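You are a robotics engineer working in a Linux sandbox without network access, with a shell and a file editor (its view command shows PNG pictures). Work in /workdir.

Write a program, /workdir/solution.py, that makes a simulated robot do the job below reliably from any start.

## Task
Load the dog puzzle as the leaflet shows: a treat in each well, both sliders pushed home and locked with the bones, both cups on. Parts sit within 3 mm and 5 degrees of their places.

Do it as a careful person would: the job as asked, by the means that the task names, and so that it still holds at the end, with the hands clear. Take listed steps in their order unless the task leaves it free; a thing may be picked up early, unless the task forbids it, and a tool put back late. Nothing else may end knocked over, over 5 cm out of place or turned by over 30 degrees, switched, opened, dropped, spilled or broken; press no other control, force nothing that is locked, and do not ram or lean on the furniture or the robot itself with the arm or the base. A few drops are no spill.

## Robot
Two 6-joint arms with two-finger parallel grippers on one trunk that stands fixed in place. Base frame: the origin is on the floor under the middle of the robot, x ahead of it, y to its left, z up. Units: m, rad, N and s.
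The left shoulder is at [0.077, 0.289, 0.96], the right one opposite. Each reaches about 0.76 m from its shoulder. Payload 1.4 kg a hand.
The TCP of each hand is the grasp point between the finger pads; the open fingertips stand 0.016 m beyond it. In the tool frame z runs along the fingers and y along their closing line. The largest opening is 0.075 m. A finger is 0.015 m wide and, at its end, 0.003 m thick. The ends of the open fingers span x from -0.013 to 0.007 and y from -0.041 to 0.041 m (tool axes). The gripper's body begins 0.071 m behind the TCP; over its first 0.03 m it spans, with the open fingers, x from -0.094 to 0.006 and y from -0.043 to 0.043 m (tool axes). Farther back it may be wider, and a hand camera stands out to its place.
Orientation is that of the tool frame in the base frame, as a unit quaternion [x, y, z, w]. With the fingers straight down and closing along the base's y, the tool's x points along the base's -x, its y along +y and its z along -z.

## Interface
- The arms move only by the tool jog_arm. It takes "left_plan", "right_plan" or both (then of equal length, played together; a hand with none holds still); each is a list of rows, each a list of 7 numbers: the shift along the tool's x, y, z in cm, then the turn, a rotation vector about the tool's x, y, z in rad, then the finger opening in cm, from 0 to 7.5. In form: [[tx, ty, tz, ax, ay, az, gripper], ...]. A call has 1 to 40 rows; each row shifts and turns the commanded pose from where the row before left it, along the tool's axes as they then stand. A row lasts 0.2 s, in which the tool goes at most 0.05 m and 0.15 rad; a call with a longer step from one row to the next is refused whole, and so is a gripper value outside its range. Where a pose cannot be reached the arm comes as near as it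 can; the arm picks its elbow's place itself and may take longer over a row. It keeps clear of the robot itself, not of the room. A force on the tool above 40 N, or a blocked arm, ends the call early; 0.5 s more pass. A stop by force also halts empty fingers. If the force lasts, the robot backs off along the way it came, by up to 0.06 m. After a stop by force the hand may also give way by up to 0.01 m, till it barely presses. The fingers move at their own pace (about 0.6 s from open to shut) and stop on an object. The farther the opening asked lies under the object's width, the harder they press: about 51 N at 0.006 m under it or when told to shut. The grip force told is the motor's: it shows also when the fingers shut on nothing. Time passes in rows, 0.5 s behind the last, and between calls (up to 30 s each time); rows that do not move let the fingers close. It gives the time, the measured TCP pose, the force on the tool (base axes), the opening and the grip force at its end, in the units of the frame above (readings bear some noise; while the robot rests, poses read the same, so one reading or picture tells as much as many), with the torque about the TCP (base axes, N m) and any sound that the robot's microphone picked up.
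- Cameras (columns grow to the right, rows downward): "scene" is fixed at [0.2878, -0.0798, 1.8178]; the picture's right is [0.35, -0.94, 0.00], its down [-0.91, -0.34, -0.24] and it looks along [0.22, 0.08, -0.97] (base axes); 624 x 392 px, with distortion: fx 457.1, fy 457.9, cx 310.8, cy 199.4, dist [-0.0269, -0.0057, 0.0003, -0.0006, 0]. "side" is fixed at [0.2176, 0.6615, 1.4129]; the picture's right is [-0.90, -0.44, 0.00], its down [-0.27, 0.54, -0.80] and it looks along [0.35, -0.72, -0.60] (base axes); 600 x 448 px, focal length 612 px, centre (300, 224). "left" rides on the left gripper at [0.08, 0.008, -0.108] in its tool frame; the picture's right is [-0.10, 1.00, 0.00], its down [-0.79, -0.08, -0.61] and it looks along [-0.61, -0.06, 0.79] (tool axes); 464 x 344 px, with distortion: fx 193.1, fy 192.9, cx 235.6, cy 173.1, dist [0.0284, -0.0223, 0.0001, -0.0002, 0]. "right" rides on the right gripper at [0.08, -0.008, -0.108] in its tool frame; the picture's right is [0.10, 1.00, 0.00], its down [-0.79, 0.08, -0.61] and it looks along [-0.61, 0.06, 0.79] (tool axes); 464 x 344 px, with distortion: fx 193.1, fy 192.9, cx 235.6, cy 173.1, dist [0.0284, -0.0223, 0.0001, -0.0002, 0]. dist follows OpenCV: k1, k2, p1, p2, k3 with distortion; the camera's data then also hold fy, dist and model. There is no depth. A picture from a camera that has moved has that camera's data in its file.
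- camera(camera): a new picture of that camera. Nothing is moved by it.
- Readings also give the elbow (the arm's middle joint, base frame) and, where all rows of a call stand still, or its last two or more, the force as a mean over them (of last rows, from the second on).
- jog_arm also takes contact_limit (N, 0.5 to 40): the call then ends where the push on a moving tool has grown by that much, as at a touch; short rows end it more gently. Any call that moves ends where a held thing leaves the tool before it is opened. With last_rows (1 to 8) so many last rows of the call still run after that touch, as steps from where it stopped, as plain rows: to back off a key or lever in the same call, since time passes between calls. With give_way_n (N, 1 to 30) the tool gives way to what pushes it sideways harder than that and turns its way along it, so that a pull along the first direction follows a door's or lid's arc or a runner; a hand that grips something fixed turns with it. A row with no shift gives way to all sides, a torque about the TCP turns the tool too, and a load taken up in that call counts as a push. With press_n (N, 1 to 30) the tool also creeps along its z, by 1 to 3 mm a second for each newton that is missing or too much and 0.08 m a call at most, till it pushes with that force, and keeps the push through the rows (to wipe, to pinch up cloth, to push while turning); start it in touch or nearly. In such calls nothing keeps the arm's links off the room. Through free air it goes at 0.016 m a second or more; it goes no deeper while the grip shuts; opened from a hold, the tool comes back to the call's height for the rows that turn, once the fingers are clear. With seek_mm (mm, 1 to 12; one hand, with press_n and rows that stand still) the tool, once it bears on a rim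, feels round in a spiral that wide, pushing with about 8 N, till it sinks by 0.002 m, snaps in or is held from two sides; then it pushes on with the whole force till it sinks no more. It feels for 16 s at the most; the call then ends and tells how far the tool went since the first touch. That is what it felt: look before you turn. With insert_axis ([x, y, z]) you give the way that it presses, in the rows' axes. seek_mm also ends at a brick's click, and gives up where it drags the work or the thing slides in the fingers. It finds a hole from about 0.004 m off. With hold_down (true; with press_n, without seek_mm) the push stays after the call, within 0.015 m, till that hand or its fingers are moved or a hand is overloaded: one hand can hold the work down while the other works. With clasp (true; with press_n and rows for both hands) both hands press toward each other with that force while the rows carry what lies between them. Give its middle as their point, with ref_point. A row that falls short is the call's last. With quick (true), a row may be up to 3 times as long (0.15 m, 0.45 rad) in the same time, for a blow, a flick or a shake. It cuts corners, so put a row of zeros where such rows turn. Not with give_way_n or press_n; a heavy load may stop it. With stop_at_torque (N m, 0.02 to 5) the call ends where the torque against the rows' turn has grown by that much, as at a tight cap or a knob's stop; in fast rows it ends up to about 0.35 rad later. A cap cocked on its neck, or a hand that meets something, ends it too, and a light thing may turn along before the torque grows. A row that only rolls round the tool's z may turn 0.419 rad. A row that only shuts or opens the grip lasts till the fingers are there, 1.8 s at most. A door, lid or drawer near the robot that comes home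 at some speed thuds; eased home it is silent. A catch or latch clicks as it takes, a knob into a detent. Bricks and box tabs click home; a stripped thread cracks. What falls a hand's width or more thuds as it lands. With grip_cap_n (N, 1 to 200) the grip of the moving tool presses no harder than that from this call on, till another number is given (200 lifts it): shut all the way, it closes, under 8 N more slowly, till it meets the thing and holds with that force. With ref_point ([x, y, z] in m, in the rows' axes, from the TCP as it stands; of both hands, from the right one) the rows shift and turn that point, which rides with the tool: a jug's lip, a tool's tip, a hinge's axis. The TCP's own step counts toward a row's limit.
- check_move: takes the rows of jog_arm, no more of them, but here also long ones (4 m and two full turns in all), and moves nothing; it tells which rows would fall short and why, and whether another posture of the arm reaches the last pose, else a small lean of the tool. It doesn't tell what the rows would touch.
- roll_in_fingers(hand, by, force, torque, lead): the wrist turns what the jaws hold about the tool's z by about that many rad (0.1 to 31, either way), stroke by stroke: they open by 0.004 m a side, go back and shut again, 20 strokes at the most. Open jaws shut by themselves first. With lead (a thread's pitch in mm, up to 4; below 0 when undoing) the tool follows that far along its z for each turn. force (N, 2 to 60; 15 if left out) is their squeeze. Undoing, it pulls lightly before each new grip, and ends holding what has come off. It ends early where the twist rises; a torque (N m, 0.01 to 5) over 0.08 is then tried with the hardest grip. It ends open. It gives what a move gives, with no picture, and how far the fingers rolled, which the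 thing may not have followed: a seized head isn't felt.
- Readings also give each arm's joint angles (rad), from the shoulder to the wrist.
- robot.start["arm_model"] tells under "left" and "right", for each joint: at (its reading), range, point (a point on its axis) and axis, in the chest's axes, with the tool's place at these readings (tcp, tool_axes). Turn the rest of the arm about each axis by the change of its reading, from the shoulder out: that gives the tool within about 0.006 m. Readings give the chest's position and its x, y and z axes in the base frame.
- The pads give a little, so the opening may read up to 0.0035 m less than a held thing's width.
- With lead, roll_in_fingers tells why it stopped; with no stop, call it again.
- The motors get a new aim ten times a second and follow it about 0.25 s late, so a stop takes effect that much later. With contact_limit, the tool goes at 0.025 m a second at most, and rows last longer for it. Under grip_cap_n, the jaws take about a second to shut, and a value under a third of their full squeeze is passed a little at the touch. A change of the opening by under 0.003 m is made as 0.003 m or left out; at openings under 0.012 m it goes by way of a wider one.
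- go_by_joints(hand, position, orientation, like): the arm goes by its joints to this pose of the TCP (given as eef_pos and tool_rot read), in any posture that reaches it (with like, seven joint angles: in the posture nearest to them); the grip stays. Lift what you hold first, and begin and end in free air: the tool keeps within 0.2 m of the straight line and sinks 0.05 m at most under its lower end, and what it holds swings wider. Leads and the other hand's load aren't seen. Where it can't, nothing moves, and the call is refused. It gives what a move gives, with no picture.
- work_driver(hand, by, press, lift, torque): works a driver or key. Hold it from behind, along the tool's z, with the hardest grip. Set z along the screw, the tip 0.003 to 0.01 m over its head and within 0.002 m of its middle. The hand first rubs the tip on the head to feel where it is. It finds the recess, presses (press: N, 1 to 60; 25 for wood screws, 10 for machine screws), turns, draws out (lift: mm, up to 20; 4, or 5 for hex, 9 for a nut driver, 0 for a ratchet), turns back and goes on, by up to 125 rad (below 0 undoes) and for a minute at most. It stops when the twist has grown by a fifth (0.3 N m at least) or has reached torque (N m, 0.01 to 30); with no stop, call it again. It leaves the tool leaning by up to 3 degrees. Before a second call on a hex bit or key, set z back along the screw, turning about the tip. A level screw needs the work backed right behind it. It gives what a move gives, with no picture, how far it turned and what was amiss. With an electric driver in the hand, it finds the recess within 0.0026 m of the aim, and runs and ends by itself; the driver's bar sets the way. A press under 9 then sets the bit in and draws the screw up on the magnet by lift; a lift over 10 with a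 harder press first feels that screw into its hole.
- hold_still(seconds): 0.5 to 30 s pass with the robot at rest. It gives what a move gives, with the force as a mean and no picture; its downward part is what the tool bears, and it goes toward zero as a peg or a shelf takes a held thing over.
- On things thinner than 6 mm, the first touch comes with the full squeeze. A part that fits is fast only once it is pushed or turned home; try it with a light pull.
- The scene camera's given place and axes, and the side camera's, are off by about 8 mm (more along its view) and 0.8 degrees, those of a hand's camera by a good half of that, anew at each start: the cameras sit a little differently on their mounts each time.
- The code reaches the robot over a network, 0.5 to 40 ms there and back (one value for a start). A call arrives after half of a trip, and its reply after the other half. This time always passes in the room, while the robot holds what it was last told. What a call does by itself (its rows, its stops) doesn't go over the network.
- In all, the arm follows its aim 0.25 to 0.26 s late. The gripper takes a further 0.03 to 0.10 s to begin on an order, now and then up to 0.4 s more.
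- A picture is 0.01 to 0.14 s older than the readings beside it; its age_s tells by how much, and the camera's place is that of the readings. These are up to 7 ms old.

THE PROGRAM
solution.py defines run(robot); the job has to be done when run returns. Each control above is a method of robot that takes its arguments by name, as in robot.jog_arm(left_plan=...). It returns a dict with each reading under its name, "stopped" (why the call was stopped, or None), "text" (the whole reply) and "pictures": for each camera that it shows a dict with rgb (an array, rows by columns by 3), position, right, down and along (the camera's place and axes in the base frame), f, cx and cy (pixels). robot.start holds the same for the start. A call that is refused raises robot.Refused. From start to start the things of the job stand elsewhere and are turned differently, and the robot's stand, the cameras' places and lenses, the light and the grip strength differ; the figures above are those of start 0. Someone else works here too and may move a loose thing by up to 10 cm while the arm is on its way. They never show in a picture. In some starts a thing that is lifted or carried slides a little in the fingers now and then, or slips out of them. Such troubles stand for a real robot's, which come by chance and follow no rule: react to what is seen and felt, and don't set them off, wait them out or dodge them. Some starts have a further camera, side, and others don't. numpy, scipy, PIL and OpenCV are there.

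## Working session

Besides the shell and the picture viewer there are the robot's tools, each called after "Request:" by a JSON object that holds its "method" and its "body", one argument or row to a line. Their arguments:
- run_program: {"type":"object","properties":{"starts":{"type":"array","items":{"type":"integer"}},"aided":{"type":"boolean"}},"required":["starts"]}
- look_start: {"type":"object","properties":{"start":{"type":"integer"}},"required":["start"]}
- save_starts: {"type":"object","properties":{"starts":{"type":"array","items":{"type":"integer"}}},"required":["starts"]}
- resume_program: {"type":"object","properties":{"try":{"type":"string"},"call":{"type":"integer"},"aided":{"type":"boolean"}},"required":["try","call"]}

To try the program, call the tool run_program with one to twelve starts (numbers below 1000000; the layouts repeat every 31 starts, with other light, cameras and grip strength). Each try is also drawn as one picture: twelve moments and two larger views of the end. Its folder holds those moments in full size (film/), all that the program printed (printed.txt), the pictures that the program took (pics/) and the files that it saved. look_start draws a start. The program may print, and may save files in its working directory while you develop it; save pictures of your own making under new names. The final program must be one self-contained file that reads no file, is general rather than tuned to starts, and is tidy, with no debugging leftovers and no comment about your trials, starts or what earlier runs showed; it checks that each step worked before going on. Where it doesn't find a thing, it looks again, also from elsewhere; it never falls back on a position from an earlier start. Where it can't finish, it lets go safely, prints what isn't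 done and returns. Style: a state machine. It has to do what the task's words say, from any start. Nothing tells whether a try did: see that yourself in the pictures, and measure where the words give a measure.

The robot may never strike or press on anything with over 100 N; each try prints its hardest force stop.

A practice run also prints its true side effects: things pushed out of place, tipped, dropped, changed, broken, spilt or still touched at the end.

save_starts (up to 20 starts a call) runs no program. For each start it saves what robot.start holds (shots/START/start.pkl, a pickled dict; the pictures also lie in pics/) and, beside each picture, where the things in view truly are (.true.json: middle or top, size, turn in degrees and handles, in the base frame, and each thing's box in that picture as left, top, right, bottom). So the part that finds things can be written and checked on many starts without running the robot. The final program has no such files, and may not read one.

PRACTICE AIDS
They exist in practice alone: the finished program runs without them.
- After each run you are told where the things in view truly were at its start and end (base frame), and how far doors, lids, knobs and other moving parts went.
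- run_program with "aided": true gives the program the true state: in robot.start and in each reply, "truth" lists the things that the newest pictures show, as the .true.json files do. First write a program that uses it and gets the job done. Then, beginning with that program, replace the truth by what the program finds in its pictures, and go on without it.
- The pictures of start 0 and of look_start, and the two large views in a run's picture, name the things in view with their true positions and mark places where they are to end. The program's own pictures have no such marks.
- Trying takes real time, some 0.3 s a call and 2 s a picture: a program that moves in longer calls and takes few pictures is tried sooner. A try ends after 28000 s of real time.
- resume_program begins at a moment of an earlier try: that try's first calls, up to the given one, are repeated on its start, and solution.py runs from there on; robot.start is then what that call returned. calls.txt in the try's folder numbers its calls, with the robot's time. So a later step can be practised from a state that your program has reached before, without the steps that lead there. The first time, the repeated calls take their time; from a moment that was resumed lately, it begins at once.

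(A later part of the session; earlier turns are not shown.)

```bash
cd /workdir && cat src/10_geometry.py src/20_shapes.py
```

```text
from collections import Counter
from dataclasses import dataclass, field
from enum import Enum, auto

import cv2
import numpy as np
from numpy.linalg import inv, norm
from scipy.spatial import ConvexHull
from scipy.spatial.transform import Rotation

MM = 0.001
DEG = np.pi / 180
UP = np.array([0.0, 0.0, 1.0])
TABLE_Z = 0.740


# ---------------------------------------------------------------- geometry

def rot(vector):
    return cv2.Rodrigues(np.array(vector, float))[0]


def rotvec(matrix):
    return Rotation.from_matrix(matrix).as_rotvec()


def about(axis, angle):
    """Rotations about the x, y or z axis (0, 1, 2), one for each angle."""
    out = np.zeros(np.shape(angle) + (3, 3))
    a, b = (axis + 1) % 3, (axis + 2) % 3
    out[..., axis, axis] = 1
    out[..., a, a] = out[..., b, b] = np.cos(angle)
    out[..., b, a], out[..., a, b] = np.sin(angle), -np.sin(angle)
    return out


def pose(matrix=np.eye(3), place=(0, 0, 0)):
    out = np.zeros(np.shape(matrix)[:-2] + (4, 4))
    out[..., :3, :3], out[..., :3, 3], out[..., 3, 3] = matrix, place, 1
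    return out


def shift(*place):
    return pose(place=np.ravel(place))


def flat(x, y, z, yaw=0.0):
    return pose(rot([0, 0, yaw]), (x, y, z))


def from_twist(twist):
    """A pose from (rotation vector, shift)."""
    return pose(rot(twist[:3]), twist[3:])


def to_twist(frame):
    return np.r_[rotvec(frame[:3, :3]), frame[:3, 3]]


def raised(frame, height):
    return shift(0, 0, height) @ frame


def between(start, end, share):
    turn = rotvec(end[:3, :3] @ start[:3, :3].T)
    return pose(rot(share * turn) @ start[:3, :3], start[:3, 3] + share * (end - start)[:3, 3])


def apart(a, b):
    """The distance and the angle between two poses."""
    return norm((a - b)[:3, 3]), norm(rotvec(a[:3, :3].T @ b[:3, :3]))


def carry(frame, points):
    return np.asarray(points) @ frame[:3, :3].T + frame[:3, 3]


def squared(matrix):
    """The rotation nearest to a rounded matrix."""
    u, _, v = np.linalg.svd(matrix)
    return u @ v


def unit(vectors):
    return vectors / np.maximum(norm(vectors, axis=-1, keepdims=True), 1e-12)


def yaw_of(frame):
    return np.arctan2(frame[1, 0], frame[0, 0])


def tilt_of(frame):
    return np.arccos(np.clip(frame[2, 2], -1, 1))


def wrap(angle, period=2 * np.pi):
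    return (angle + period / 2) % period - period / 2


def ramp(value, low, high):
    return np.clip((value - low) / (high - low), 0, 1)


def box_distance(points, half, corner=0.0):
    """Signed distance in the plane from a centred rectangle with round corners."""
    q = np.abs(points[..., :2]) - half + corner
    return norm(np.maximum(q, 0), axis=-1) + np.minimum(q.max(-1), 0) - corner


def prism_distance(beside, above):
    """Signed distance from an upright prism, given those from its walls and from its top."""
    return np.hypot(np.maximum(beside, 0), np.maximum(above, 0)) + np.minimum(np.maximum(beside, above), 0)


def inside_hull(planes, points, margin=0.0):
    return (points @ planes[:, :-1].T + planes[:, -1]).max(-1) < margin


def hides(planes, eye, points, margin=0.0):
    """Whether a convex body, given by its planes, lies between the eye and each point."""
    at_eye = planes[:, :3] @ eye + planes[:, 3] - margin
    rate = (points - eye) @ planes[:, :3].T
    cut = -at_eye / np.where(np.abs(rate) < 1e-12, 1e-12, rate)
    enter = np.where(rate < 0, cut, 0).max(1)
    leave = np.where(rate >= 0, cut, 1).min(1)
    return np.maximum(enter, 0) < np.minimum(leave, 1)


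# ---------------------------------------------------------------- shapes (written in mm)

def arc(radius, z, x=0.0, y=0.0, count=32, start=0.0, end=2 * np.pi, stretch=1.0):
    """Points along a level arc, each followed by its outward direction."""
    turn = start + (np.arange(count) + 0.5) / count * (end - start)
    points = np.c_[x + radius * np.cos(turn), y + stretch * radius * np.sin(turn), np.full(count, z)]
    return np.c_[points * MM, unit(np.c_[np.cos(turn), np.sin(turn) / stretch, np.zeros(count)])]


def line(a, b, z, count):
    """Points along a level line, each followed by the direction to the line's right."""
    share = (np.arange(count)[:, None] + 1) / (count + 1)
    points = np.c_[np.multiply(a, 1 - share) + np.multiply(b, share), np.full(count, z)]
    return np.c_[points * MM, np.tile(unit(np.array([b[1] - a[1], a[0] - b[0], 0.0])), (count, 1))]


def mirrored(rows, axes="x"):
    for axis in axes:
        signs = np.ones(rows.shape[1])
        signs[["xy".index(axis), 3 + "xy".index(axis)]] = -1
        rows = np.vstack([rows, rows * signs])
    return rows


def turned(*profile, x=0.0, y=0.0, count=32):
    """The corners of a round body with the given (radius, height) profile."""
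    return np.vstack([arc(radius, z, x, y, count)[:, :3] for radius, z in profile])


def block(xs, ys, zs):
    return np.array([[x, y, z] for x in xs for y in ys for z in zs]) * MM


def planes_of(corners):
    return np.unique(ConvexHull(corners).equations.round(6), axis=0)


def chroma(rgb):
    """Red against green, yellow against blue, and the brightness."""
    light = rgb.mean(-1)
    red, green, blue = np.moveaxis(rgb, -1, 0)
    return (red - green) / (light + 20), ((red + green) / 2 - blue) / (light + 20), light


def like_board(rgb):
    a, b, _ = chroma(rgb)
    return ramp(-a, 0.08, 0.18) * ramp(-b, -0.18, -0.05)


def like_wood(rgb):
    a, b, _ = chroma(rgb)
    return ramp(a, 0.07, 0.12) * ramp(2.6 * a - b, -0.05, 0.05)


def like_metal(rgb):
    a, b, _ = chroma(rgb)
    return ramp(-np.abs(a), -0.16, -0.1) * ramp(-np.abs(b), -0.32, -0.22)


def like_cup(rgb):
    a, b, _ = chroma(rgb)
    return ramp(-a, -0.06, 0.04) * ramp(b, 0.18, 0.32)


def like_slider(rgb):
    a, b, light = chroma(rgb)
    return ramp(a * (light + 20), 35, 60) * ramp(b, 0.2, 0.35)


def like_treat(rgb):
    a, b, _ = chroma(rgb)
    return ramp(a, 0.04, 0.14) * ramp(b, -0.05, 0.08)


def like_bone(rgb):
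    a, b, light = chroma(rgb)
    return ramp(-np.abs(a - 0.02), -0.2, -0.11) * ramp(-np.abs(b - 0.08), -0.36, -0.24) * ramp(light, 35, 70)


class Kind:
    """A kind of part. Its frame stands on its foot, z up, x along its length."""

    def __init__(self, name, like, pieces, face, rims, use_silhouette, period, colour_weight):
        self.name, self.like, self.pieces = name, like, pieces
        self.face = face                        # the level outline by which it is searched for
        self.rims = np.vstack([face, *rims])    # all level edges that show from above
        self.use_silhouette = use_silhouette
        self.period = period                    # the turn after which it looks the same; 0: round
        self.colour_weight = colour_weight
        self.planes = [planes_of(piece) for piece in pieces]
        self.corners = np.vstack(pieces)
        self.height = self.corners[:, 2].max()
        self.radius = norm(self.corners[:, :2], axis=1).max()


QUARTERS = [(1, 1), (1, -1), (-1, 1), (-1, -1)]

TREAT = Kind("treat", like_treat, [turned((11.0, 0), (11.3, 6), (10.9, 12))],
             arc(10.9, 12, count=48), [], True, 0, 0.0)
SLIDER = Kind("slider", like_slider,
              [np.vstack([turned((4.5, 0), (4.5, 4.5), x=21 * i, y=17.4 * j, count=12) for i, j in QUARTERS]),
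               turned((8.4, 4.5), (8.4, 26))],
              mirrored(np.vstack([line((25.5, 0), (25.5, 17.4), 4.5, 12), line((21, 21.9), (0, 21.9), 4.5, 14),
                                  arc(4.5, 4.5, 21, 17.4, 4, 0, np.pi / 2)]), "xy"),
              [arc(8.2, 26)], False, np.pi, 0.5)
BONE = Kind("bone", like_bone,
            [turned((9.6, 0), (9.6, 30)), block((-15.8, 15.8), (-7.1, 7.1), (30, 42))]
            + [turned((6.5, 30), (6.5, 42), x=15.8 * i, y=5.3 * j, count=16) for i, j in QUARTERS],
            mirrored(np.vstack([line((9.5, 7.1), (0, 7.1), 42, 6), arc(6.5, 42, 15.8, 5.3, 16, -0.8, 2.7)]), "xy"),
            [], True, np.pi, 0.15)
CUP = Kind("cup", like_cup, [turned((26.1, 0), (24.6, 21.3), (10, 32), count=48), turned((9.4, 32), (9.4, 45))],
           arc(24.6, 21.3, count=64), [arc(9.2, 45)], True, 0, 0.7)
KINDS = [CUP, SLIDER, BONE, TREAT]

# The board's frame lies in the middle of its top, x along its length, the channels towards +y.
BOARD_HALF = np.array([148.0, 94.0]) * MM
BOARD_HEIGHT = 34 * MM
CHANNEL_Y, CHANNEL_FLOOR = 45.35, -10.0
ENTRY_X, LIP_X, END_X = 25.85, 83.7, 136.35
ENTRY_HALF, LIP_HALF = 22.35, 17.5
HOLE_X, WELL_X = 72.5, 110.5
SEAT_X, SEAT_Y, SEAT_RADIUS, SEAT_FLOOR = 86.65, -47.5, 26.6, -6.1
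TRAY_HALF = np.array([115.0, 125.0]) * MM
TRAY_FLOOR, TRAY_RIM = 4 * MM, 12 * MM
OUTER, RECESS, PAINT = range(3)


def board_edges():
    """Rows of: point, direction to the darker or outer side, sort of edge."""
    low, high = CHANNEL_Y - ENTRY_HALF, CHANNEL_Y + ENTRY_HALF
    near, far = CHANNEL_Y - LIP_HALF, CHANNEL_Y + LIP_HALF
    inward = np.array([1, 1, 1, -1, -1, -1])
    sorts = {
        OUTER: [line((131.3, 94), (0, 94), 0, 30), line((0, -94), (131.3, -94), 0, 30),
                line((148, -77.3), (148, 77.3), 0, 36), arc(16.7, 0, 131.3, 77.3, 5, 0, np.pi / 2),
                arc(16.7, 0, 131.3, -77.3, 5, -np.pi / 2, 0)],
        RECESS: [line((ENTRY_X, high), (LIP_X, high), 0, 20), line((LIP_X, low), (ENTRY_X, low), 0, 20),
                 line((LIP_X, far), (END_X, far), 0, 20), line((END_X, near), (LIP_X, near), 0, 20),
                 line((ENTRY_X, low), (ENTRY_X, high), 0, 16), line((END_X, far), (END_X, near), 0, 13),
                 arc(10.1, CHANNEL_FLOOR, HOLE_X, CHANNEL_Y, 24) * inward,
                 arc(16.45, CHANNEL_FLOOR, WELL_X, CHANNEL_Y, 32) * inward,
                 arc(SEAT_RADIUS, 0, SEAT_X, SEAT_Y, 60) * inward,
                 arc(17.5, SEAT_FLOOR, SEAT_X, SEAT_Y, 36) * inward],
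        PAINT: [arc(11.15, 0, 0, -42.35, 14, -np.pi / 2, np.pi / 2, stretch=0.81),
                arc(4.45, 0, 5.45, -21.65, 14, stretch=1.33), arc(4.45, 0, 14.4, -30.4, 14, stretch=1.33)]}
    return mirrored(np.vstack([np.c_[rows, np.full(len(rows), sort)] for sort in sorts for rows in sorts[sort]]))


BOARD_EDGES = board_edges()


def recess_distances(points):
    """Signed distances in the plane from the nearer channel and the nearer cup seat."""
    folded = np.stack([np.abs(points[..., 0]), points[..., 1]], -1) / MM
    entry, lips = (box_distance(folded - ((ENTRY_X + end) / 2, CHANNEL_Y), np.array([(end - ENTRY_X) / 2, half]))
                   for end, half in ((LIP_X, ENTRY_HALF), (END_X, LIP_HALF)))
    return np.minimum(entry, lips) * MM, (norm(folded - (SEAT_X, SEAT_Y), axis=-1) - SEAT_RADIUS) * MM


def board_distance(points):
    outer, (channel, seat), z = box_distance(points, BOARD_HALF, 16 * MM), recess_distances(points), points[..., 2]
    return np.min([prism_distance(np.max([outer, -channel, -seat], 0), z),
                   prism_distance(np.maximum(outer, -channel), z - SEAT_FLOOR * MM),
                   prism_distance(outer, z - CHANNEL_FLOOR * MM)], 0)


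# The hand, in the tool's frame.
WIDE_OPEN = 75 * MM
PAD = np.array([-2.5, 0, 9.5]) * MM          # the middle of the fingertips
DOWNWARD = np.diag([-1.0, 1.0, -1.0])


def hand_pieces(opening):
    """Convex bodies that cover the fingers and the gripper at this opening."""
    gap = opening / MM / 2
    sections = [block((-8, 5), (gap, gap + 3.2), (16,)), block((-24, 4), (gap, gap + 8.5), (-6,)),
                block((-46, 4), (gap, gap + 20), (-31,)), block((-62, 4), (gap, gap + 33), (-58,))]
    finger = [np.vstack(pair) for pair in zip(sections, sections[1:])]
    rack = block((-72, 6), (-gap - 33, gap + 33), (-58, -71))
    body = block((-94, 8), (-62, 62), (-71, -110))
    return finger + [piece * (1, -1, 1) for piece in finger] + [rack, body]


def hand_points(opening):
    """Points on the fingers, the gripper and its camera."""
    camera = block((60, 115), (-30, 30), (-95, -140))
    points = []
    for corners in [*hand_pieces(opening), camera]:
        lattice = np.stack(np.meshgrid(*[np.linspace(0, 1, 4)] * 3), -1).reshape(-1, 1, 3)
        lattice = lattice[(lattice % 1 == 0).any(-1).ravel()]
        points.append(np.prod(1 - np.abs(lattice - block(*[(0, 1)] * 3) / MM), -1) @ corners)
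    return np.vstack(points)


def finger_outline(opening):
    """The fingertips' outline as the hand's camera sees it: points, tangents, outward directions."""
    corners = np.array([[-36.2, 1.05, -20.6], [-8.4, 0.55, 15.4], [4.2, 0.55, 15.4],
                        [4.2, 3.3, 15.4], [1.7, 9.1, -6.6], [1.7, 19.0, -30.6]]) * MM
    rows = []
    for k, (count, away) in enumerate([(14, (0, -1, 0)), (4, (0, -1, 0)), (2, UP), (10, (0, 1, 0)), (14, (0, 1, 0))]):
        for point in np.linspace(corners[k], corners[k + 1], count + 2)[1:-1]:
            rows.append([point + (0, opening / 2, 0), unit(corners[k + 1] - corners[k]), away])
    rows = np.array(rows)
    return np.concatenate([rows, rows * (1, -1, 1)]).transpose(1, 0, 2)
```

```bash
cd /workdir && cat src/30_picture.py src/40_finders.py src/50_arm.py
```

```text
# ---------------------------------------------------------------- pictures

class Picture:
    """One picture with its lens. Poses called `seen` are given in the camera's frame."""

    def __init__(self, data):
        self.data = data
        self.rgb = cv2.GaussianBlur(np.asarray(data["rgb"], np.float32), (0, 0), 0.6)
        self.size = np.array(self.rgb.shape[1::-1])
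        self.focal = np.array([data["f"], data.get("fy", data["f"])])
        self.centre = np.array([data["cx"], data["cy"]])
        self.dist = np.array(data.get("dist", np.zeros(5)), float)
        axes = np.c_[data["right"], data["down"], data["along"]]
        self.told = pose(squared(axes), data["position"])
        self.camera = self.told
        self.blockers = []

    def project(self, points):
        xy = points[..., :2] / np.maximum(points[..., 2:], 0.005)
        x, y = xy[..., 0], xy[..., 1]
        k1, k2, p1, p2, k3 = self.dist
        r2 = np.minimum(x * x + y * y, 2.6)
        radial = 1 + r2 * (k1 + r2 * (k2 + r2 * k3))
        bent = np.stack([x * radial + 2 * p1 * x * y + p2 * (r2 + 2 * x * x),
                         y * radial + 2 * p2 * x * y + p1 * (r2 + 2 * y * y)], -1)
        return bent * self.focal + self.centre

    def sample(self, pixels, image=None):
        pixels = np.asarray(pixels, np.float32)
        return cv2.remap(self.rgb if image is None else image, pixels[..., 0], pixels[..., 1],
                         cv2.INTER_CUBIC, borderMode=cv2.BORDER_REPLICATE)

    def shows(self, points, others=()):
        """Which points (camera frame) lie in the picture, behind neither the gripper nor other bodies."""
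        pixels = self.project(points)
        good = (points[:, 2] > 0.03) & (pixels > 3).all(1) & (pixels < self.size - 4).all(1)
        for planes in [*self.blockers, *others]:
            good[good] = ~hides(planes, np.zeros(3), points[good], 1.0 * MM)
        return good

    def from_above(self, middle, half, z, cell):
        """The picture laid on the level plane at height z: colours, what is valid, and the places."""
        xs, ys = (np.arange(-round(h / cell), round(h / cell) + 1) * cell + m for m, h in zip(middle, half))
        places = np.stack(np.meshgrid(xs, ys, [z]), -1)[:, :, 0]
        points = carry(inv(self.camera), places)
        coarse = points[::3, ::3]
        valid = self.shows(coarse.reshape(-1, 3)).reshape(coarse.shape[:2])
        valid = cv2.erode(valid.astype(np.uint8), np.ones((2, 2))).repeat(3, 0).repeat(3, 1)
        return self.sample(self.project(points)), valid[:len(ys), :len(xs)] > 0, places

    def find_edges(self, pixels, normals, reach, judge):
        """Look along each normal for the best edge; give its place and whether there is one.

        judge(inner, outer, step) rates the colours on the two sides of each possible edge.
        """
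        along = np.arange(-reach - 2, reach + 2.01, 0.5)
        colours = self.sample(pixels[:, None] + normals[:, None] * along[:, None])
        step = colours[:, 5:-3] - colours[:, 3:-5]
        strength, fitness = judge(colours[:, :-8], colours[:, 8:], step)
        peak = np.zeros(strength.shape, bool)
        peak[:, 1:-1] = (strength[:, 1:-1] >= strength[:, 2:]) & (strength[:, 1:-1] > strength[:, :-2])
        along = along[4:-4]
        score = np.sqrt(np.maximum(strength, 0)) * fitness * peak * np.exp(-0.7 * (along / reach) ** 2)
        rows, best = np.arange(len(pixels)), np.clip(score.argmax(1), 1, len(along) - 2)
        before, at, after = (strength[rows, best + k] for k in (-1, 0, 1))
        offset = along[best] + 0.25 * np.clip((before - after) / np.minimum(before - 2 * at + after, -1e-6), -1, 1)
        return pixels + normals * offset[:, None], (score[rows, best] > 0.5) & (at > 2.5)


@dataclass
class Fit:
    seen: np.ndarray
    agree: int = 0              # edge points that lie on the model
    share: float = 0.0          # their share of the points that should show
    anchor: np.ndarray = None   # the frame in which the information is given
    information: np.ndarray = None


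def fit_edges(picture, seen, outline, reaches, sigma, anchor=None, prior=None):
    """Move a model till its outline lies on the picture's edges.

    outline(seen) gives model points, their normals in the picture and a judge for find_edges.
    The pose stays near `prior` by `sigma` (3 turns, 3 shifts) in the frame `anchor`.
    """
    prior = seen if prior is None else prior
    anchor = prior if anchor is None else anchor
    base = inv(anchor) @ prior
    twist = to_twist(inv(anchor) @ seen @ inv(base))
    stiffness = np.diag(1 / np.square(sigma))
    for reach in reaches:
        points, normals, judge = outline(seen)
        if len(points) < 8:
            return Fit(seen)
        edges, found = picture.find_edges(picture.project(carry(seen, points)), normals, reach, judge)
        local, edges, normals = carry(base, points[found]), edges[found], normals[found]
        for _ in range(4):
            arms = local @ rot(twist[:3]).T
            placed = carry(anchor, arms + twist[3:])
            pixels = picture.project(placed)
            miss = ((pixels - edges) * normals).sum(1)
            slope = np.stack([((picture.project(placed + 1e-6 * axis) - pixels) * normals).sum(1)
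                              for axis in anchor[:3, :3].T], 1) / 1e-6
            jacobian = np.c_[np.cross(arms, slope), slope]
            weight = 1 / (1 + (miss / (0.4 * reach)) ** 2) ** 2 / (0.4 * reach) ** 2
            information = jacobian.T @ (jacobian * weight[:, None])
            change = -np.linalg.solve(information + stiffness, jacobian.T @ (weight * miss) + stiffness @ twist)
            twist = np.r_[rotvec(rot(change[:3]) @ rot(twist[:3])), twist[3:] + change[3:]]
        seen = anchor @ from_twist(twist) @ base
    agree = int((np.abs(miss) < 0.8).sum())
    return Fit(seen, agree, agree / len(points), anchor, information)


def outward(picture, seen, points, tangents, away):
    """Normals in the picture of model edges, pointing to the side of `away`."""
    pixels = picture.project(carry(seen, points))
    run = picture.project(carry(seen, points + 1e-4 * tangents)) - pixels
    normals = unit(np.c_[run[:, 1], -run[:, 0]])
    side = ((picture.project(carry(seen, points + 1e-4 * away)) - pixels) * normals).sum(1)
    return normals * np.where(side < 0, -1, 1)[:, None]


def silhouette(picture, seen, pieces, others=(), spacing=1.5):
    """Model points on the outer outline of a body of convex pieces, with their normals."""
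    hulls = []
    for piece in pieces:
        pixels = picture.project(carry(seen, piece))
        order = cv2.convexHull(pixels.astype(np.float32), returnPoints=False).ravel()
        order = np.r_[order, order[0]]
        sides = np.diff(pixels[order], axis=0)
        normals = unit(np.c_[sides[:, 1], -sides[:, 0]])
        lines = np.c_[normals, -(normals * pixels[order[:-1]]).sum(1)]
        length = np.r_[0, np.cumsum(norm(sides, axis=1))]
        at = np.linspace(0, length[-1], int(np.clip(length[-1] / spacing, 4, 400)), endpoint=False)
        side = np.searchsorted(length, at, "right") - 1
        share = ((at - length[side]) / (length[side + 1] - length[side]))[:, None]
        hulls.append((piece[order[side]] * (1 - share) + piece[order[side + 1]] * share, normals[side], lines))
    kept = []
    for points, normals, own in hulls:
        beyond = picture.project(carry(seen, points)) + normals
        free = picture.shows(carry(seen, points), others)
        for _, _, lines in hulls:
            if lines is not own:
                free &= ~inside_hull(lines, beyond, 0.3)
        kept.append(np.c_[points, normals][free])
    kept = np.vstack(kept)
    return kept[:, :3], kept[:, 3:]


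# ---------------------------------------------------------------- finding the board, the fingers and the parts

def bodies(kind, seen):
    """The planes of a part's pieces in the camera's frame."""
    return [planes @ inv(seen) for planes in kind.planes]


def fit_board(picture, seen, reaches, sigma, others=(), anchor=None, prior=None):
    def outline(seen):
        points, away, sort = BOARD_EDGES[:, :3], BOARD_EDGES[:, 3:6], BOARD_EDGES[:, 6]
        eye = inv(seen)[:3, 3]
        through = (points + (eye - points) * points[:, 2:] / (points[:, 2:] - eye[2])) / MM
        x, y = np.abs(through[:, 0]), through[:, 1]
        in_channel = (x > ENTRY_X + 2) & (x < END_X - 2) & (
            np.abs(y - CHANNEL_Y) < np.where(x < LIP_X, ENTRY_HALF, LIP_HALF) - 2)
        keep = (points[:, 2] == 0) | in_channel | (np.hypot(x - SEAT_X, y - SEAT_Y) < SEAT_RADIUS - 2)
        keep &= picture.shows(carry(seen, points), others)
        points, away, sort = points[keep], away[keep], sort[keep, None]
        skyline = (sort == OUTER) & (((eye - points) * away).sum(1, keepdims=True) < 0)

        def judge(inner, outer, step):
            before, after = like_board(inner), like_board(outer)
            teal = step[..., 0] - step[..., 1:].mean(-1)
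            fitness = np.where(sort == PAINT, after * (inner[..., 0] > 1.3 * outer[..., 0]),
                               before * np.where(skyline, 1 - after, after))
            return np.where(skyline, teal, -step.mean(-1)), fitness

        return points, outward(picture, seen, points, np.cross(away, UP), away), judge

    return fit_edges(picture, seen, outline, reaches, sigma, anchor, prior)


def fit_fingers(picture, seen, opening):
    points, tangents, away = finger_outline(opening)

    def judge(inner, outer, step):
        a, b, light = chroma(inner)
        dark_grey = ramp(-np.hypot(a, b), -0.32, -0.17) * ramp(-light, -120, -80)
        return norm(step, axis=-1), dark_grey * ramp(norm(outer - inner, axis=-1), 8, 25)

    def outline(seen):
        return points, outward(picture, seen, points, tangents, away), judge

    return fit_edges(picture, seen, outline, (14, 10, 7, 5, 3, 2), [0.4 * DEG] * 3 + [5 * MM] * 3)


def fit_part(picture, kind, seen, reaches, sigma, anchor=None, prior=None, others=()):
    def outline(seen):
        eye = inv(seen)[:3, 3]
        points, away = kind.rims[:, :3], kind.rims[:, 3:]
        keep = picture.shows(carry(seen, points), others) & (eye[2] > points[:, 2])
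        for planes in kind.planes:
            keep &= ~hides(planes, eye, points + 0.6 * MM * (away + UP))
        if kind.use_silhouette:
            keep &= (unit(eye - points) * away).sum(1) > 0.15
        points, away = points[keep], away[keep]
        normals = outward(picture, seen, points, np.cross(away, UP), away)
        contrast = np.full(len(points), 0.0 if kind.use_silhouette else 0.3)
        if kind.use_silhouette:
            more, more_normals = silhouette(picture, seen, kind.pieces, others)
            points, normals = np.vstack([points, more]), np.vstack([normals, more_normals])
            contrast = np.r_[contrast, np.full(len(more), 0.6)]

        def judge(inner, outer, step):
            return norm(step, axis=-1), kind.like(inner) * (1 - contrast[:, None] * kind.like(outer))

        return points, normals, judge

    return fit_edges(picture, seen, outline, reaches, sigma, anchor, prior)


def match_face(picture, kind, middle, half, floor, cell):
    """Rate every place round `middle` for an upright part. Gives the scores, the best yaws and the places."""
    rgb, valid, places = picture.from_above(middle, half, floor + kind.face[0, 2], cell)
    level = np.log(np.maximum(rgb, 0) + 25)
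    gx, gy = (cv2.Sobel(level, cv2.CV_32F, *order) / 8 for order in ((1, 0), (0, 1)))
    energy = (gx * gx + gy * gy).sum(-1) + (18 * cell) ** 2 + 0.012 ** 2
    directions = [(gx * gx - gy * gy).sum(-1) / energy * valid, 2 * (gx * gy).sum(-1) / energy * valid]
    colour = (kind.like(rgb) * valid).astype(np.float32)
    radius = int(kind.radius / cell + 6 * MM / cell) + 1
    grid = np.stack(np.meshgrid(*[np.arange(-radius, radius + 1)] * 2), -1)
    scores = []
    yaws = np.arange(0, kind.period, 10 * DEG) if kind.period else np.zeros(1)
    for yaw in yaws:
        points, away = (kind.face[:, k:k + 3] @ rot([0, 0, yaw]).T for k in (0, 3))
        offsets = grid[:, :, None] - points[:, :2] / cell
        near = np.prod(np.maximum(1 - np.abs(offsets), 0), -1) / len(points)
        angle = 2 * np.arctan2(away[:, 1], away[:, 0])
        edge = sum(cv2.filter2D(image, -1, (near @ wave(angle)).astype(np.float32))
                   for image, wave in zip(directions, (np.cos, np.sin)))
        nearest = norm(offsets, axis=-1).argmin(-1)
        beyond = ((grid * cell - points[nearest, :2]) * away[nearest, :2]).sum(-1)
        inner, outer = (cv2.filter2D(colour, -1, (zone / zone.sum()).astype(np.float32))
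                        for zone in (beyond < -1.5 * MM, (beyond > 2 * MM) & (beyond < 6 * MM)))
        scores.append(ramp(inner, 0.2, 0.6) * ((1 - kind.colour_weight) * edge + kind.colour_weight * (inner - outer)))
    return np.max(scores, 0), yaws[np.argmax(scores, 0)], places


def peaks(scores, yaws, places, floor, least, spacing):
    """The best matches as (score, pose), no two nearer than `spacing`."""
    scores, found = scores.copy(), []
    while scores.max() > least and len(found) < 8:
        best = np.unravel_index(scores.argmax(), scores.shape)
        found.append((float(scores[best]), flat(*places[best][:2], floor, yaws[best])))
        scores[norm(places - places[best], axis=-1) < spacing] = 0
    return found


def match_rectangle(mask, valid, places, half, cell):
    """The pose of the rectangle that a mask fills best, and how well."""
    image = ((2 * mask - 1) * valid).astype(np.float32)
    radius = int(norm(half) / cell) + 6
    grid = np.stack(np.meshgrid(*[np.arange(-radius, radius + 1) * cell] * 2), -1)

    def rate(yaw):
        beyond = box_distance(grid @ rot([0, 0, yaw])[:2, :2], half, 15 * MM)
        inner, outer = (beyond < 0) & (beyond > -0.04), (beyond > 0) & (beyond < 0.012)
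        scores = cv2.filter2D(image, -1, (0.7 * inner / inner.sum() - 0.3 * outer / outer.sum()).astype(np.float32))
        best = np.unravel_index(scores.argmax(), scores.shape)
        return float(scores[best]), yaw, tuple(places[best])

    _, yaw, _ = max(map(rate, np.arange(0, np.pi, 6 * DEG)))
    score, yaw, place = max(map(rate, yaw + np.arange(-4, 5) * DEG))
    return score, flat(*place, yaw)


def search_board(picture, middle, half, reaches, sigma, others=()):
    """Find the board anywhere in a region, whichever way round it lies."""
    rgb, valid, places = picture.from_above(middle, half, TABLE_Z + BOARD_HEIGHT, 4 * MM)
    _, rough = match_rectangle(like_board(rgb), valid, places, BOARD_HALF, 4 * MM)
    guesses = [inv(picture.camera) @ rough @ flat(0, 0, 0, turn) for turn in (0, np.pi)]
    return max((fit_board(picture, seen, reaches, sigma, others, seen) for seen in guesses),
               key=lambda fit: fit.agree)


# ---------------------------------------------------------------- the arms
# The joints, in order: turn, shoulder, elbow, wrist pitch, wrist sway, roll.

SHOULDER_OUT, UPPER_ARM, FOREARM, FOREARM_BEND, WRIST_LINK = 0.020, 0.2640, 0.2522, 0.2401, 0.0740
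WRIST_TO_TCP = np.array([0.0440, 0.0, 0.1663])
JOINT_LOW = np.array([-1.8, -1.535, 0.35, -1.535, -1.535, -2.059])
JOINT_HIGH = np.array([1.8, 2.059, 3.05, 1.535, 1.535, 2.059])

# How a real arm differs from its readings: what to expect of each term, and how sure that is.
OFFSET, WANDER, SAG, PLAY, STAND, MOUNT = range(6)
ERROR_MEAN = np.array([[0] * 6, [0] * 6, [0, 23, 44, 14, 17, 0], [2.9, 1.2, 0.8, 0.8, 1.5, 1.3], [0] * 6, [0] * 6]) / 1e3
ERROR_SIGMA = np.array([[25, 30, 30, 50, 30, 30], [1.5, 1.5, 2, 2.5, 2.5, 2.5], [0, 12, 20, 15, 15, 0], [0.8] * 6,
                        [15, 15, 3, 8, 8, 8], [8, 8, 8, 4, 4, 4]]) / 1e3


def forward(joints):
    turn, shoulder, elbow, pitch, sway, roll = np.moveaxis(joints, -1, 0)
    links = [(UPPER_ARM, shoulder), (FOREARM, shoulder + elbow - FOREARM_BEND), (WRIST_LINK, shoulder + elbow + pitch)]
    out = SHOULDER_OUT + sum(length * np.sin(angle) for length, angle in links)
    up = sum(length * np.cos(angle) for length, angle in links)
    matrix = about(2, turn) @ about(1, shoulder + elbow + pitch) @ about(0, sway) @ about(2, roll)
    return pose(matrix, np.stack([out * np.cos(turn), out * np.sin(turn), up], -1) + matrix @ WRIST_TO_TCP)


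def inverse(frame):
    """The joints for a tool pose; beyond its reach the arm is stretched out."""
    x, y, z = np.moveaxis(frame[..., :3, 3] - frame[..., :3, :3] @ WRIST_TO_TCP, -1, 0)
    turn = np.arctan2(y, x)
    m = about(2, -turn) @ frame[..., :3, :3]
    hand = np.arctan2(m[..., 0, 2], m[..., 2, 2]) % (2 * np.pi)
    out, up = np.hypot(x, y) - SHOULDER_OUT - WRIST_LINK * np.sin(hand), z - WRIST_LINK * np.cos(hand)
    bend = np.arccos(np.clip((out ** 2 + up ** 2 - UPPER_ARM ** 2 - FOREARM ** 2) / (2 * UPPER_ARM * FOREARM), -1, 1))
    shoulder = np.arctan2(out, up) - np.arctan2(FOREARM * np.sin(bend), UPPER_ARM + FOREARM * np.cos(bend))
    elbow = bend + FOREARM_BEND
    return np.stack([turn, shoulder, elbow, hand - shoulder - elbow, np.arcsin(np.clip(-m[..., 1, 2], -1, 1)),
                     np.arctan2(m[..., 1, 0], m[..., 1, 1])], -1)


def joint_room(joints):
    return np.minimum(joints - JOINT_LOW, JOINT_HIGH - joints).min(-1)


def joint_loads(joints):
    """The arm's own weight on each joint, up to a factor."""
    _, shoulder, elbow, pitch, sway, roll = np.moveaxis(joints, -1, 0)
    hand = shoulder + elbow + pitch
    lever = about(0, sway) @ about(2, roll) @ np.array([0.022, 0, 0.1]) + (0, 0, WRIST_LINK)
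    upper, fore = UPPER_ARM * np.sin(shoulder), FOREARM * np.sin(shoulder + elbow - FOREARM_BEND)
    last = lever[..., 0] * np.cos(hand) + lever[..., 2] * np.sin(hand)
    return np.stack([0 * hand, 2.5 * upper + 1.5 * fore + 0.5 * last, 1.5 * fore + 0.5 * last, 5 * last,
                     -5 * lever[..., 1] * np.cos(hand), 0 * hand], -1)


class Belief:
    """A Kalman filter for what no reading tells: the errors of both arms, and the board's place."""

    def __init__(self):
        self.mean = np.r_[ERROR_MEAN.ravel(), ERROR_MEAN.ravel(), 0, 0, 0]
        self.cov = np.diag(np.r_[ERROR_SIGMA.ravel(), ERROR_SIGMA.ravel(), 1, 1, 1] ** 2)
        self.of_arm = dict(zip(("left", "right"), np.arange(72).reshape(2, 6, 6)))
        self.of_board = np.arange(72, 75)

    def board(self, state=None):
        x, y, yaw = (self.mean if state is None else state)[self.of_board]
        return flat(x, y, TABLE_Z + BOARD_HEIGHT, yaw)

    def fade(self, index, kept, sigma):
        """Keep only a share of what is known about some terms."""
        self.mean[index] *= kept
        self.cov[index] *= kept
        self.cov[:, index] *= kept
        self.loosen(index, np.sqrt(1 - kept ** 2) * np.asarray(sigma))

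    def loosen(self, index, sigma):
        self.cov[index, index] += np.square(sigma)

    def put_board(self, frame):
        self.fade(self.of_board, 0, (0.012, 0.012, 2 * DEG))
        self.mean[self.of_board] = *frame[:2, 3], yaw_of(frame)

    def update(self, predict, fit, noise, gate=np.inf):
        """Take in a fitted pose unless it is too surprising; predict(state) gives the pose to expect."""
        def miss(state):
            return to_twist(inv(fit.anchor) @ fit.seen @ inv(predict(state)) @ fit.anchor)

        state = self.mean
        for _ in range(2):
            now = miss(state)
            slope = np.stack([now - miss(state + step) for step in 1e-6 * np.eye(len(state))], 1) / 1e-6
            spread = slope @ self.cov @ slope.T + noise
            news = now + slope @ (state - self.mean)
            gain = self.cov @ slope.T @ inv(spread)
            state = self.mean + gain @ news
        if news @ inv(spread) @ news > gate:
            return False
        self.mean, self.cov = state, self.cov - gain @ spread @ gain.T
        return True


class Trouble(Exception):
    """A move ended early."""


class Lag:
    """How far a joint rests short of its aim: a droop, and a friction against the way it came. Learnt on the way."""

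    def __init__(self):
        self.terms = np.r_[np.zeros(6), 2.5, 7, 5, 5.5, 4, 4.5] / 1e3
        self.cov = np.diag(np.square(np.r_[1.5, 4, 4, 3, 2, 2, 1.2, 3, 3, 2, 2, 2] / 1e3))

    def of(self, heading):
        return self.terms[:6] + heading * self.terms[6:]

    def learn(self, joints, heading, lag):
        steps = inv(forward(joints)) @ forward(joints + 1e-5 * np.eye(6))
        to_joints = inv(np.stack([to_twist(step) for step in steps], 1) / 1e-5)
        noise = to_joints @ np.diag(np.square([0.002] * 3 + [0.6 * MM] * 3)) @ to_joints.T
        noise += np.diag(np.where(heading == 0, 1, 0.002) ** 2)
        slope = np.c_[np.eye(6), np.diag(heading)]
        self.cov += np.diag(np.r_[np.full(6, 0.0004), np.full(6, 0.0001)] ** 2)
        gain = self.cov @ slope.T @ inv(slope @ self.cov @ slope.T + noise)
        self.terms += gain @ (lag - self.of(heading))
        self.cov -= gain @ slope @ self.cov


def eased(corners, pace):
    """Joints at even steps along a list of joints; the last steps grow ever shorter."""
    frames = forward(corners)
    lengths = [distance + 0.3 * angle + 1e-9 for distance, angle in map(apart, frames[:-1], frames[1:])]
    along = np.r_[0, np.cumsum(np.maximum(lengths, 0.25 * np.abs(np.diff(corners, axis=0)).max(1)))]
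    stops, step = [along[-1]], 0.8 * MM
    while stops[0] > 0:
        stops.insert(0, max(stops[0] - min(step, pace), 0))
        step *= 1.8
    return np.stack([np.interp(stops, along, column) for column in corners.T], 1)


class Arm:
    """One arm. Its methods take and give true poses of the tool, as well as the belief knows them."""

    def __init__(self, robot, side, belief):
        self.robot, self.side, self.belief, self.index = robot, side, belief, belief.of_arm[side]
        self.mirror = -1 if side == "left" else 1
        points = robot.start["arm_model"][side]["point"]
        self.base = shift(np.add(robot.start["chest position"], (*points[0][:2], points[1][2])))
        self.reply = robot.start
        self.joints = self.joints_read()
        self.aim, self.aim_known = self.joints, False
        self.slack = np.zeros(6)                # where each joint lies in its play, from -1 to 1
        self.lag = Lag()
        self.opening = WIDE_OPEN
        self.mount = inv(self.base @ forward(self.joints)) @ Picture(robot.start["pictures"][side]).told

    def read(self, name):
        return self.reply[f"{self.side}_{name}"]

    def joints_read(self):
        turn, shoulder, _, elbow, pitch, sway, roll = self.read("joint angles")
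        return np.array([self.mirror * turn, shoulder, elbow, pitch, self.mirror * (sway - np.pi / 2), self.mirror * roll])

    def errors(self, state=None):
        return (self.belief.mean if state is None else state)[self.index]

    def pose(self, state=None, joints=None):
        errors, joints = self.errors(state), self.joints if joints is None else joints
        true = joints + errors[OFFSET] + errors[WANDER] + errors[SAG] * joint_loads(joints) + errors[PLAY] * self.slack
        return self.base @ from_twist(errors[STAND]) @ forward(true)

    def lens(self, state=None):
        """The hand's camera in the tool's frame."""
        return self.mount @ from_twist(self.errors(state)[MOUNT])

    def joints_for(self, frames):
        errors = self.errors()
        true = inverse(inv(self.base @ from_twist(errors[STAND])) @ frames)
        joints = unloaded = true - errors[OFFSET] - errors[WANDER] - errors[PLAY] * self.slack
        for _ in range(3):
            joints = unloaded - errors[SAG] * joint_loads(joints)
        return joints

    def reaches(self, frames, room=0.05):
        return joint_room(self.joints_for(frames)) > room

    def take(self, reply):
        self.reply, before = reply, self.joints
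        self.joints = self.joints_read()
        step = self.joints - before
        self.belief.fade(self.index[WANDER], np.exp(-norm(step) / 0.3 - 0.05), ERROR_SIGMA[WANDER])
        self.slack = np.clip(self.slack - step / ERROR_MEAN[PLAY], -1, 1)

    def jog(self, rows, **options):
        """Play rows of (turn, shift) with the present opening. Tells why they ended early, if they did."""
        plan = [[*map(float, np.r_[100 * row[3:], row[:3]]), round(100 * self.opening, 2)] for row in rows]
        self.take(self.robot.jog_arm(**{f"{self.side}_plan": plan}, **options))
        early = self.reply["stopped"] or next((key for key in self.reply if "out of reach" in key), None)
        if early or "press_n" in options:
            self.aim, self.aim_known = self.joints + self.lag.of(0), False
        return early

    def follow(self, path, pace=0.04, free=True):
        """Move through a list of joints, leading each joint by its lag and its play."""
        aims, last, lead, heading = [self.aim], self.joints, self.aim - self.joints, np.zeros(6)
        for joints in path:
            moves = np.abs(joints - last) > 0.0008
            heading, last = np.where(moves, np.sign(joints - last), heading), np.where(moves, joints, last)
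            play = np.abs(self.errors()[PLAY]) * (heading + self.slack)
            lead = np.where(moves, self.lag.of(heading) + play, lead)
            aims.append(np.clip(last + lead, JOINT_LOW + 0.003, JOINT_HIGH - 0.003))
        frames = forward(eased(np.array(aims), pace))
        rows = [to_twist(step) for step in inv(frames[:-1]) @ frames[1:]]
        self.aim = aims[-1]
        for first in range(0, len(rows), 40):
            early = self.jog(rows[first:first + 40])
            if early:
                raise Trouble(early)
        if len(path) > 2:
            self.slack = np.where(heading != 0, -heading, self.slack)
        if free and self.aim_known:
            self.lag.learn(self.joints, heading, self.aim - self.joints)

    def line(self, start, end):
        distance, angle = apart(start, end)
        count = int(max(distance / 0.012, angle / 0.1)) + 1
        return [self.joints_for(between(start, end, (k + 1) / count)) for k in range(count)]

    def move(self, *goals, pace=0.015, free=True):
        """Go through poses in straight lines."""
        corners = [self.pose(), *goals]
        self.follow([joints for ends in zip(corners, corners[1:]) for joints in self.line(*ends)], pace, free)

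    def go_by_joints(self, joints):
        """Go through free air to a pose that is given whole, after which the aim is known again."""
        goal = self.base @ forward(joints)
        turn, shoulder, elbow, pitch, sway, roll = map(float, joints)
        self.take(self.robot.go_by_joints(
            hand=self.side, position=goal[:3, 3].tolist(), orientation=Rotation.from_matrix(goal[:3, :3]).as_quat().tolist(),
            like=[self.mirror * turn, shoulder, 0.0, elbow, pitch, np.pi / 2 + self.mirror * sway, self.mirror * roll]))
        self.aim, self.aim_known = joints, not self.reply["stopped"]

    def grip(self, opening, force=None):
        self.opening = float(np.clip(opening, 0, WIDE_OPEN))
        self.jog([np.zeros(6)], **({"grip_cap_n": force} if force else {}))

    def look(self):
        picture = Picture(self.robot.camera(camera=self.side)["pictures"][self.side])
        picture.camera = self.pose() @ self.lens()
        picture.blockers = [planes_of(piece) @ self.lens() for piece in hand_pieces(self.read("opening"))]
        return picture
```

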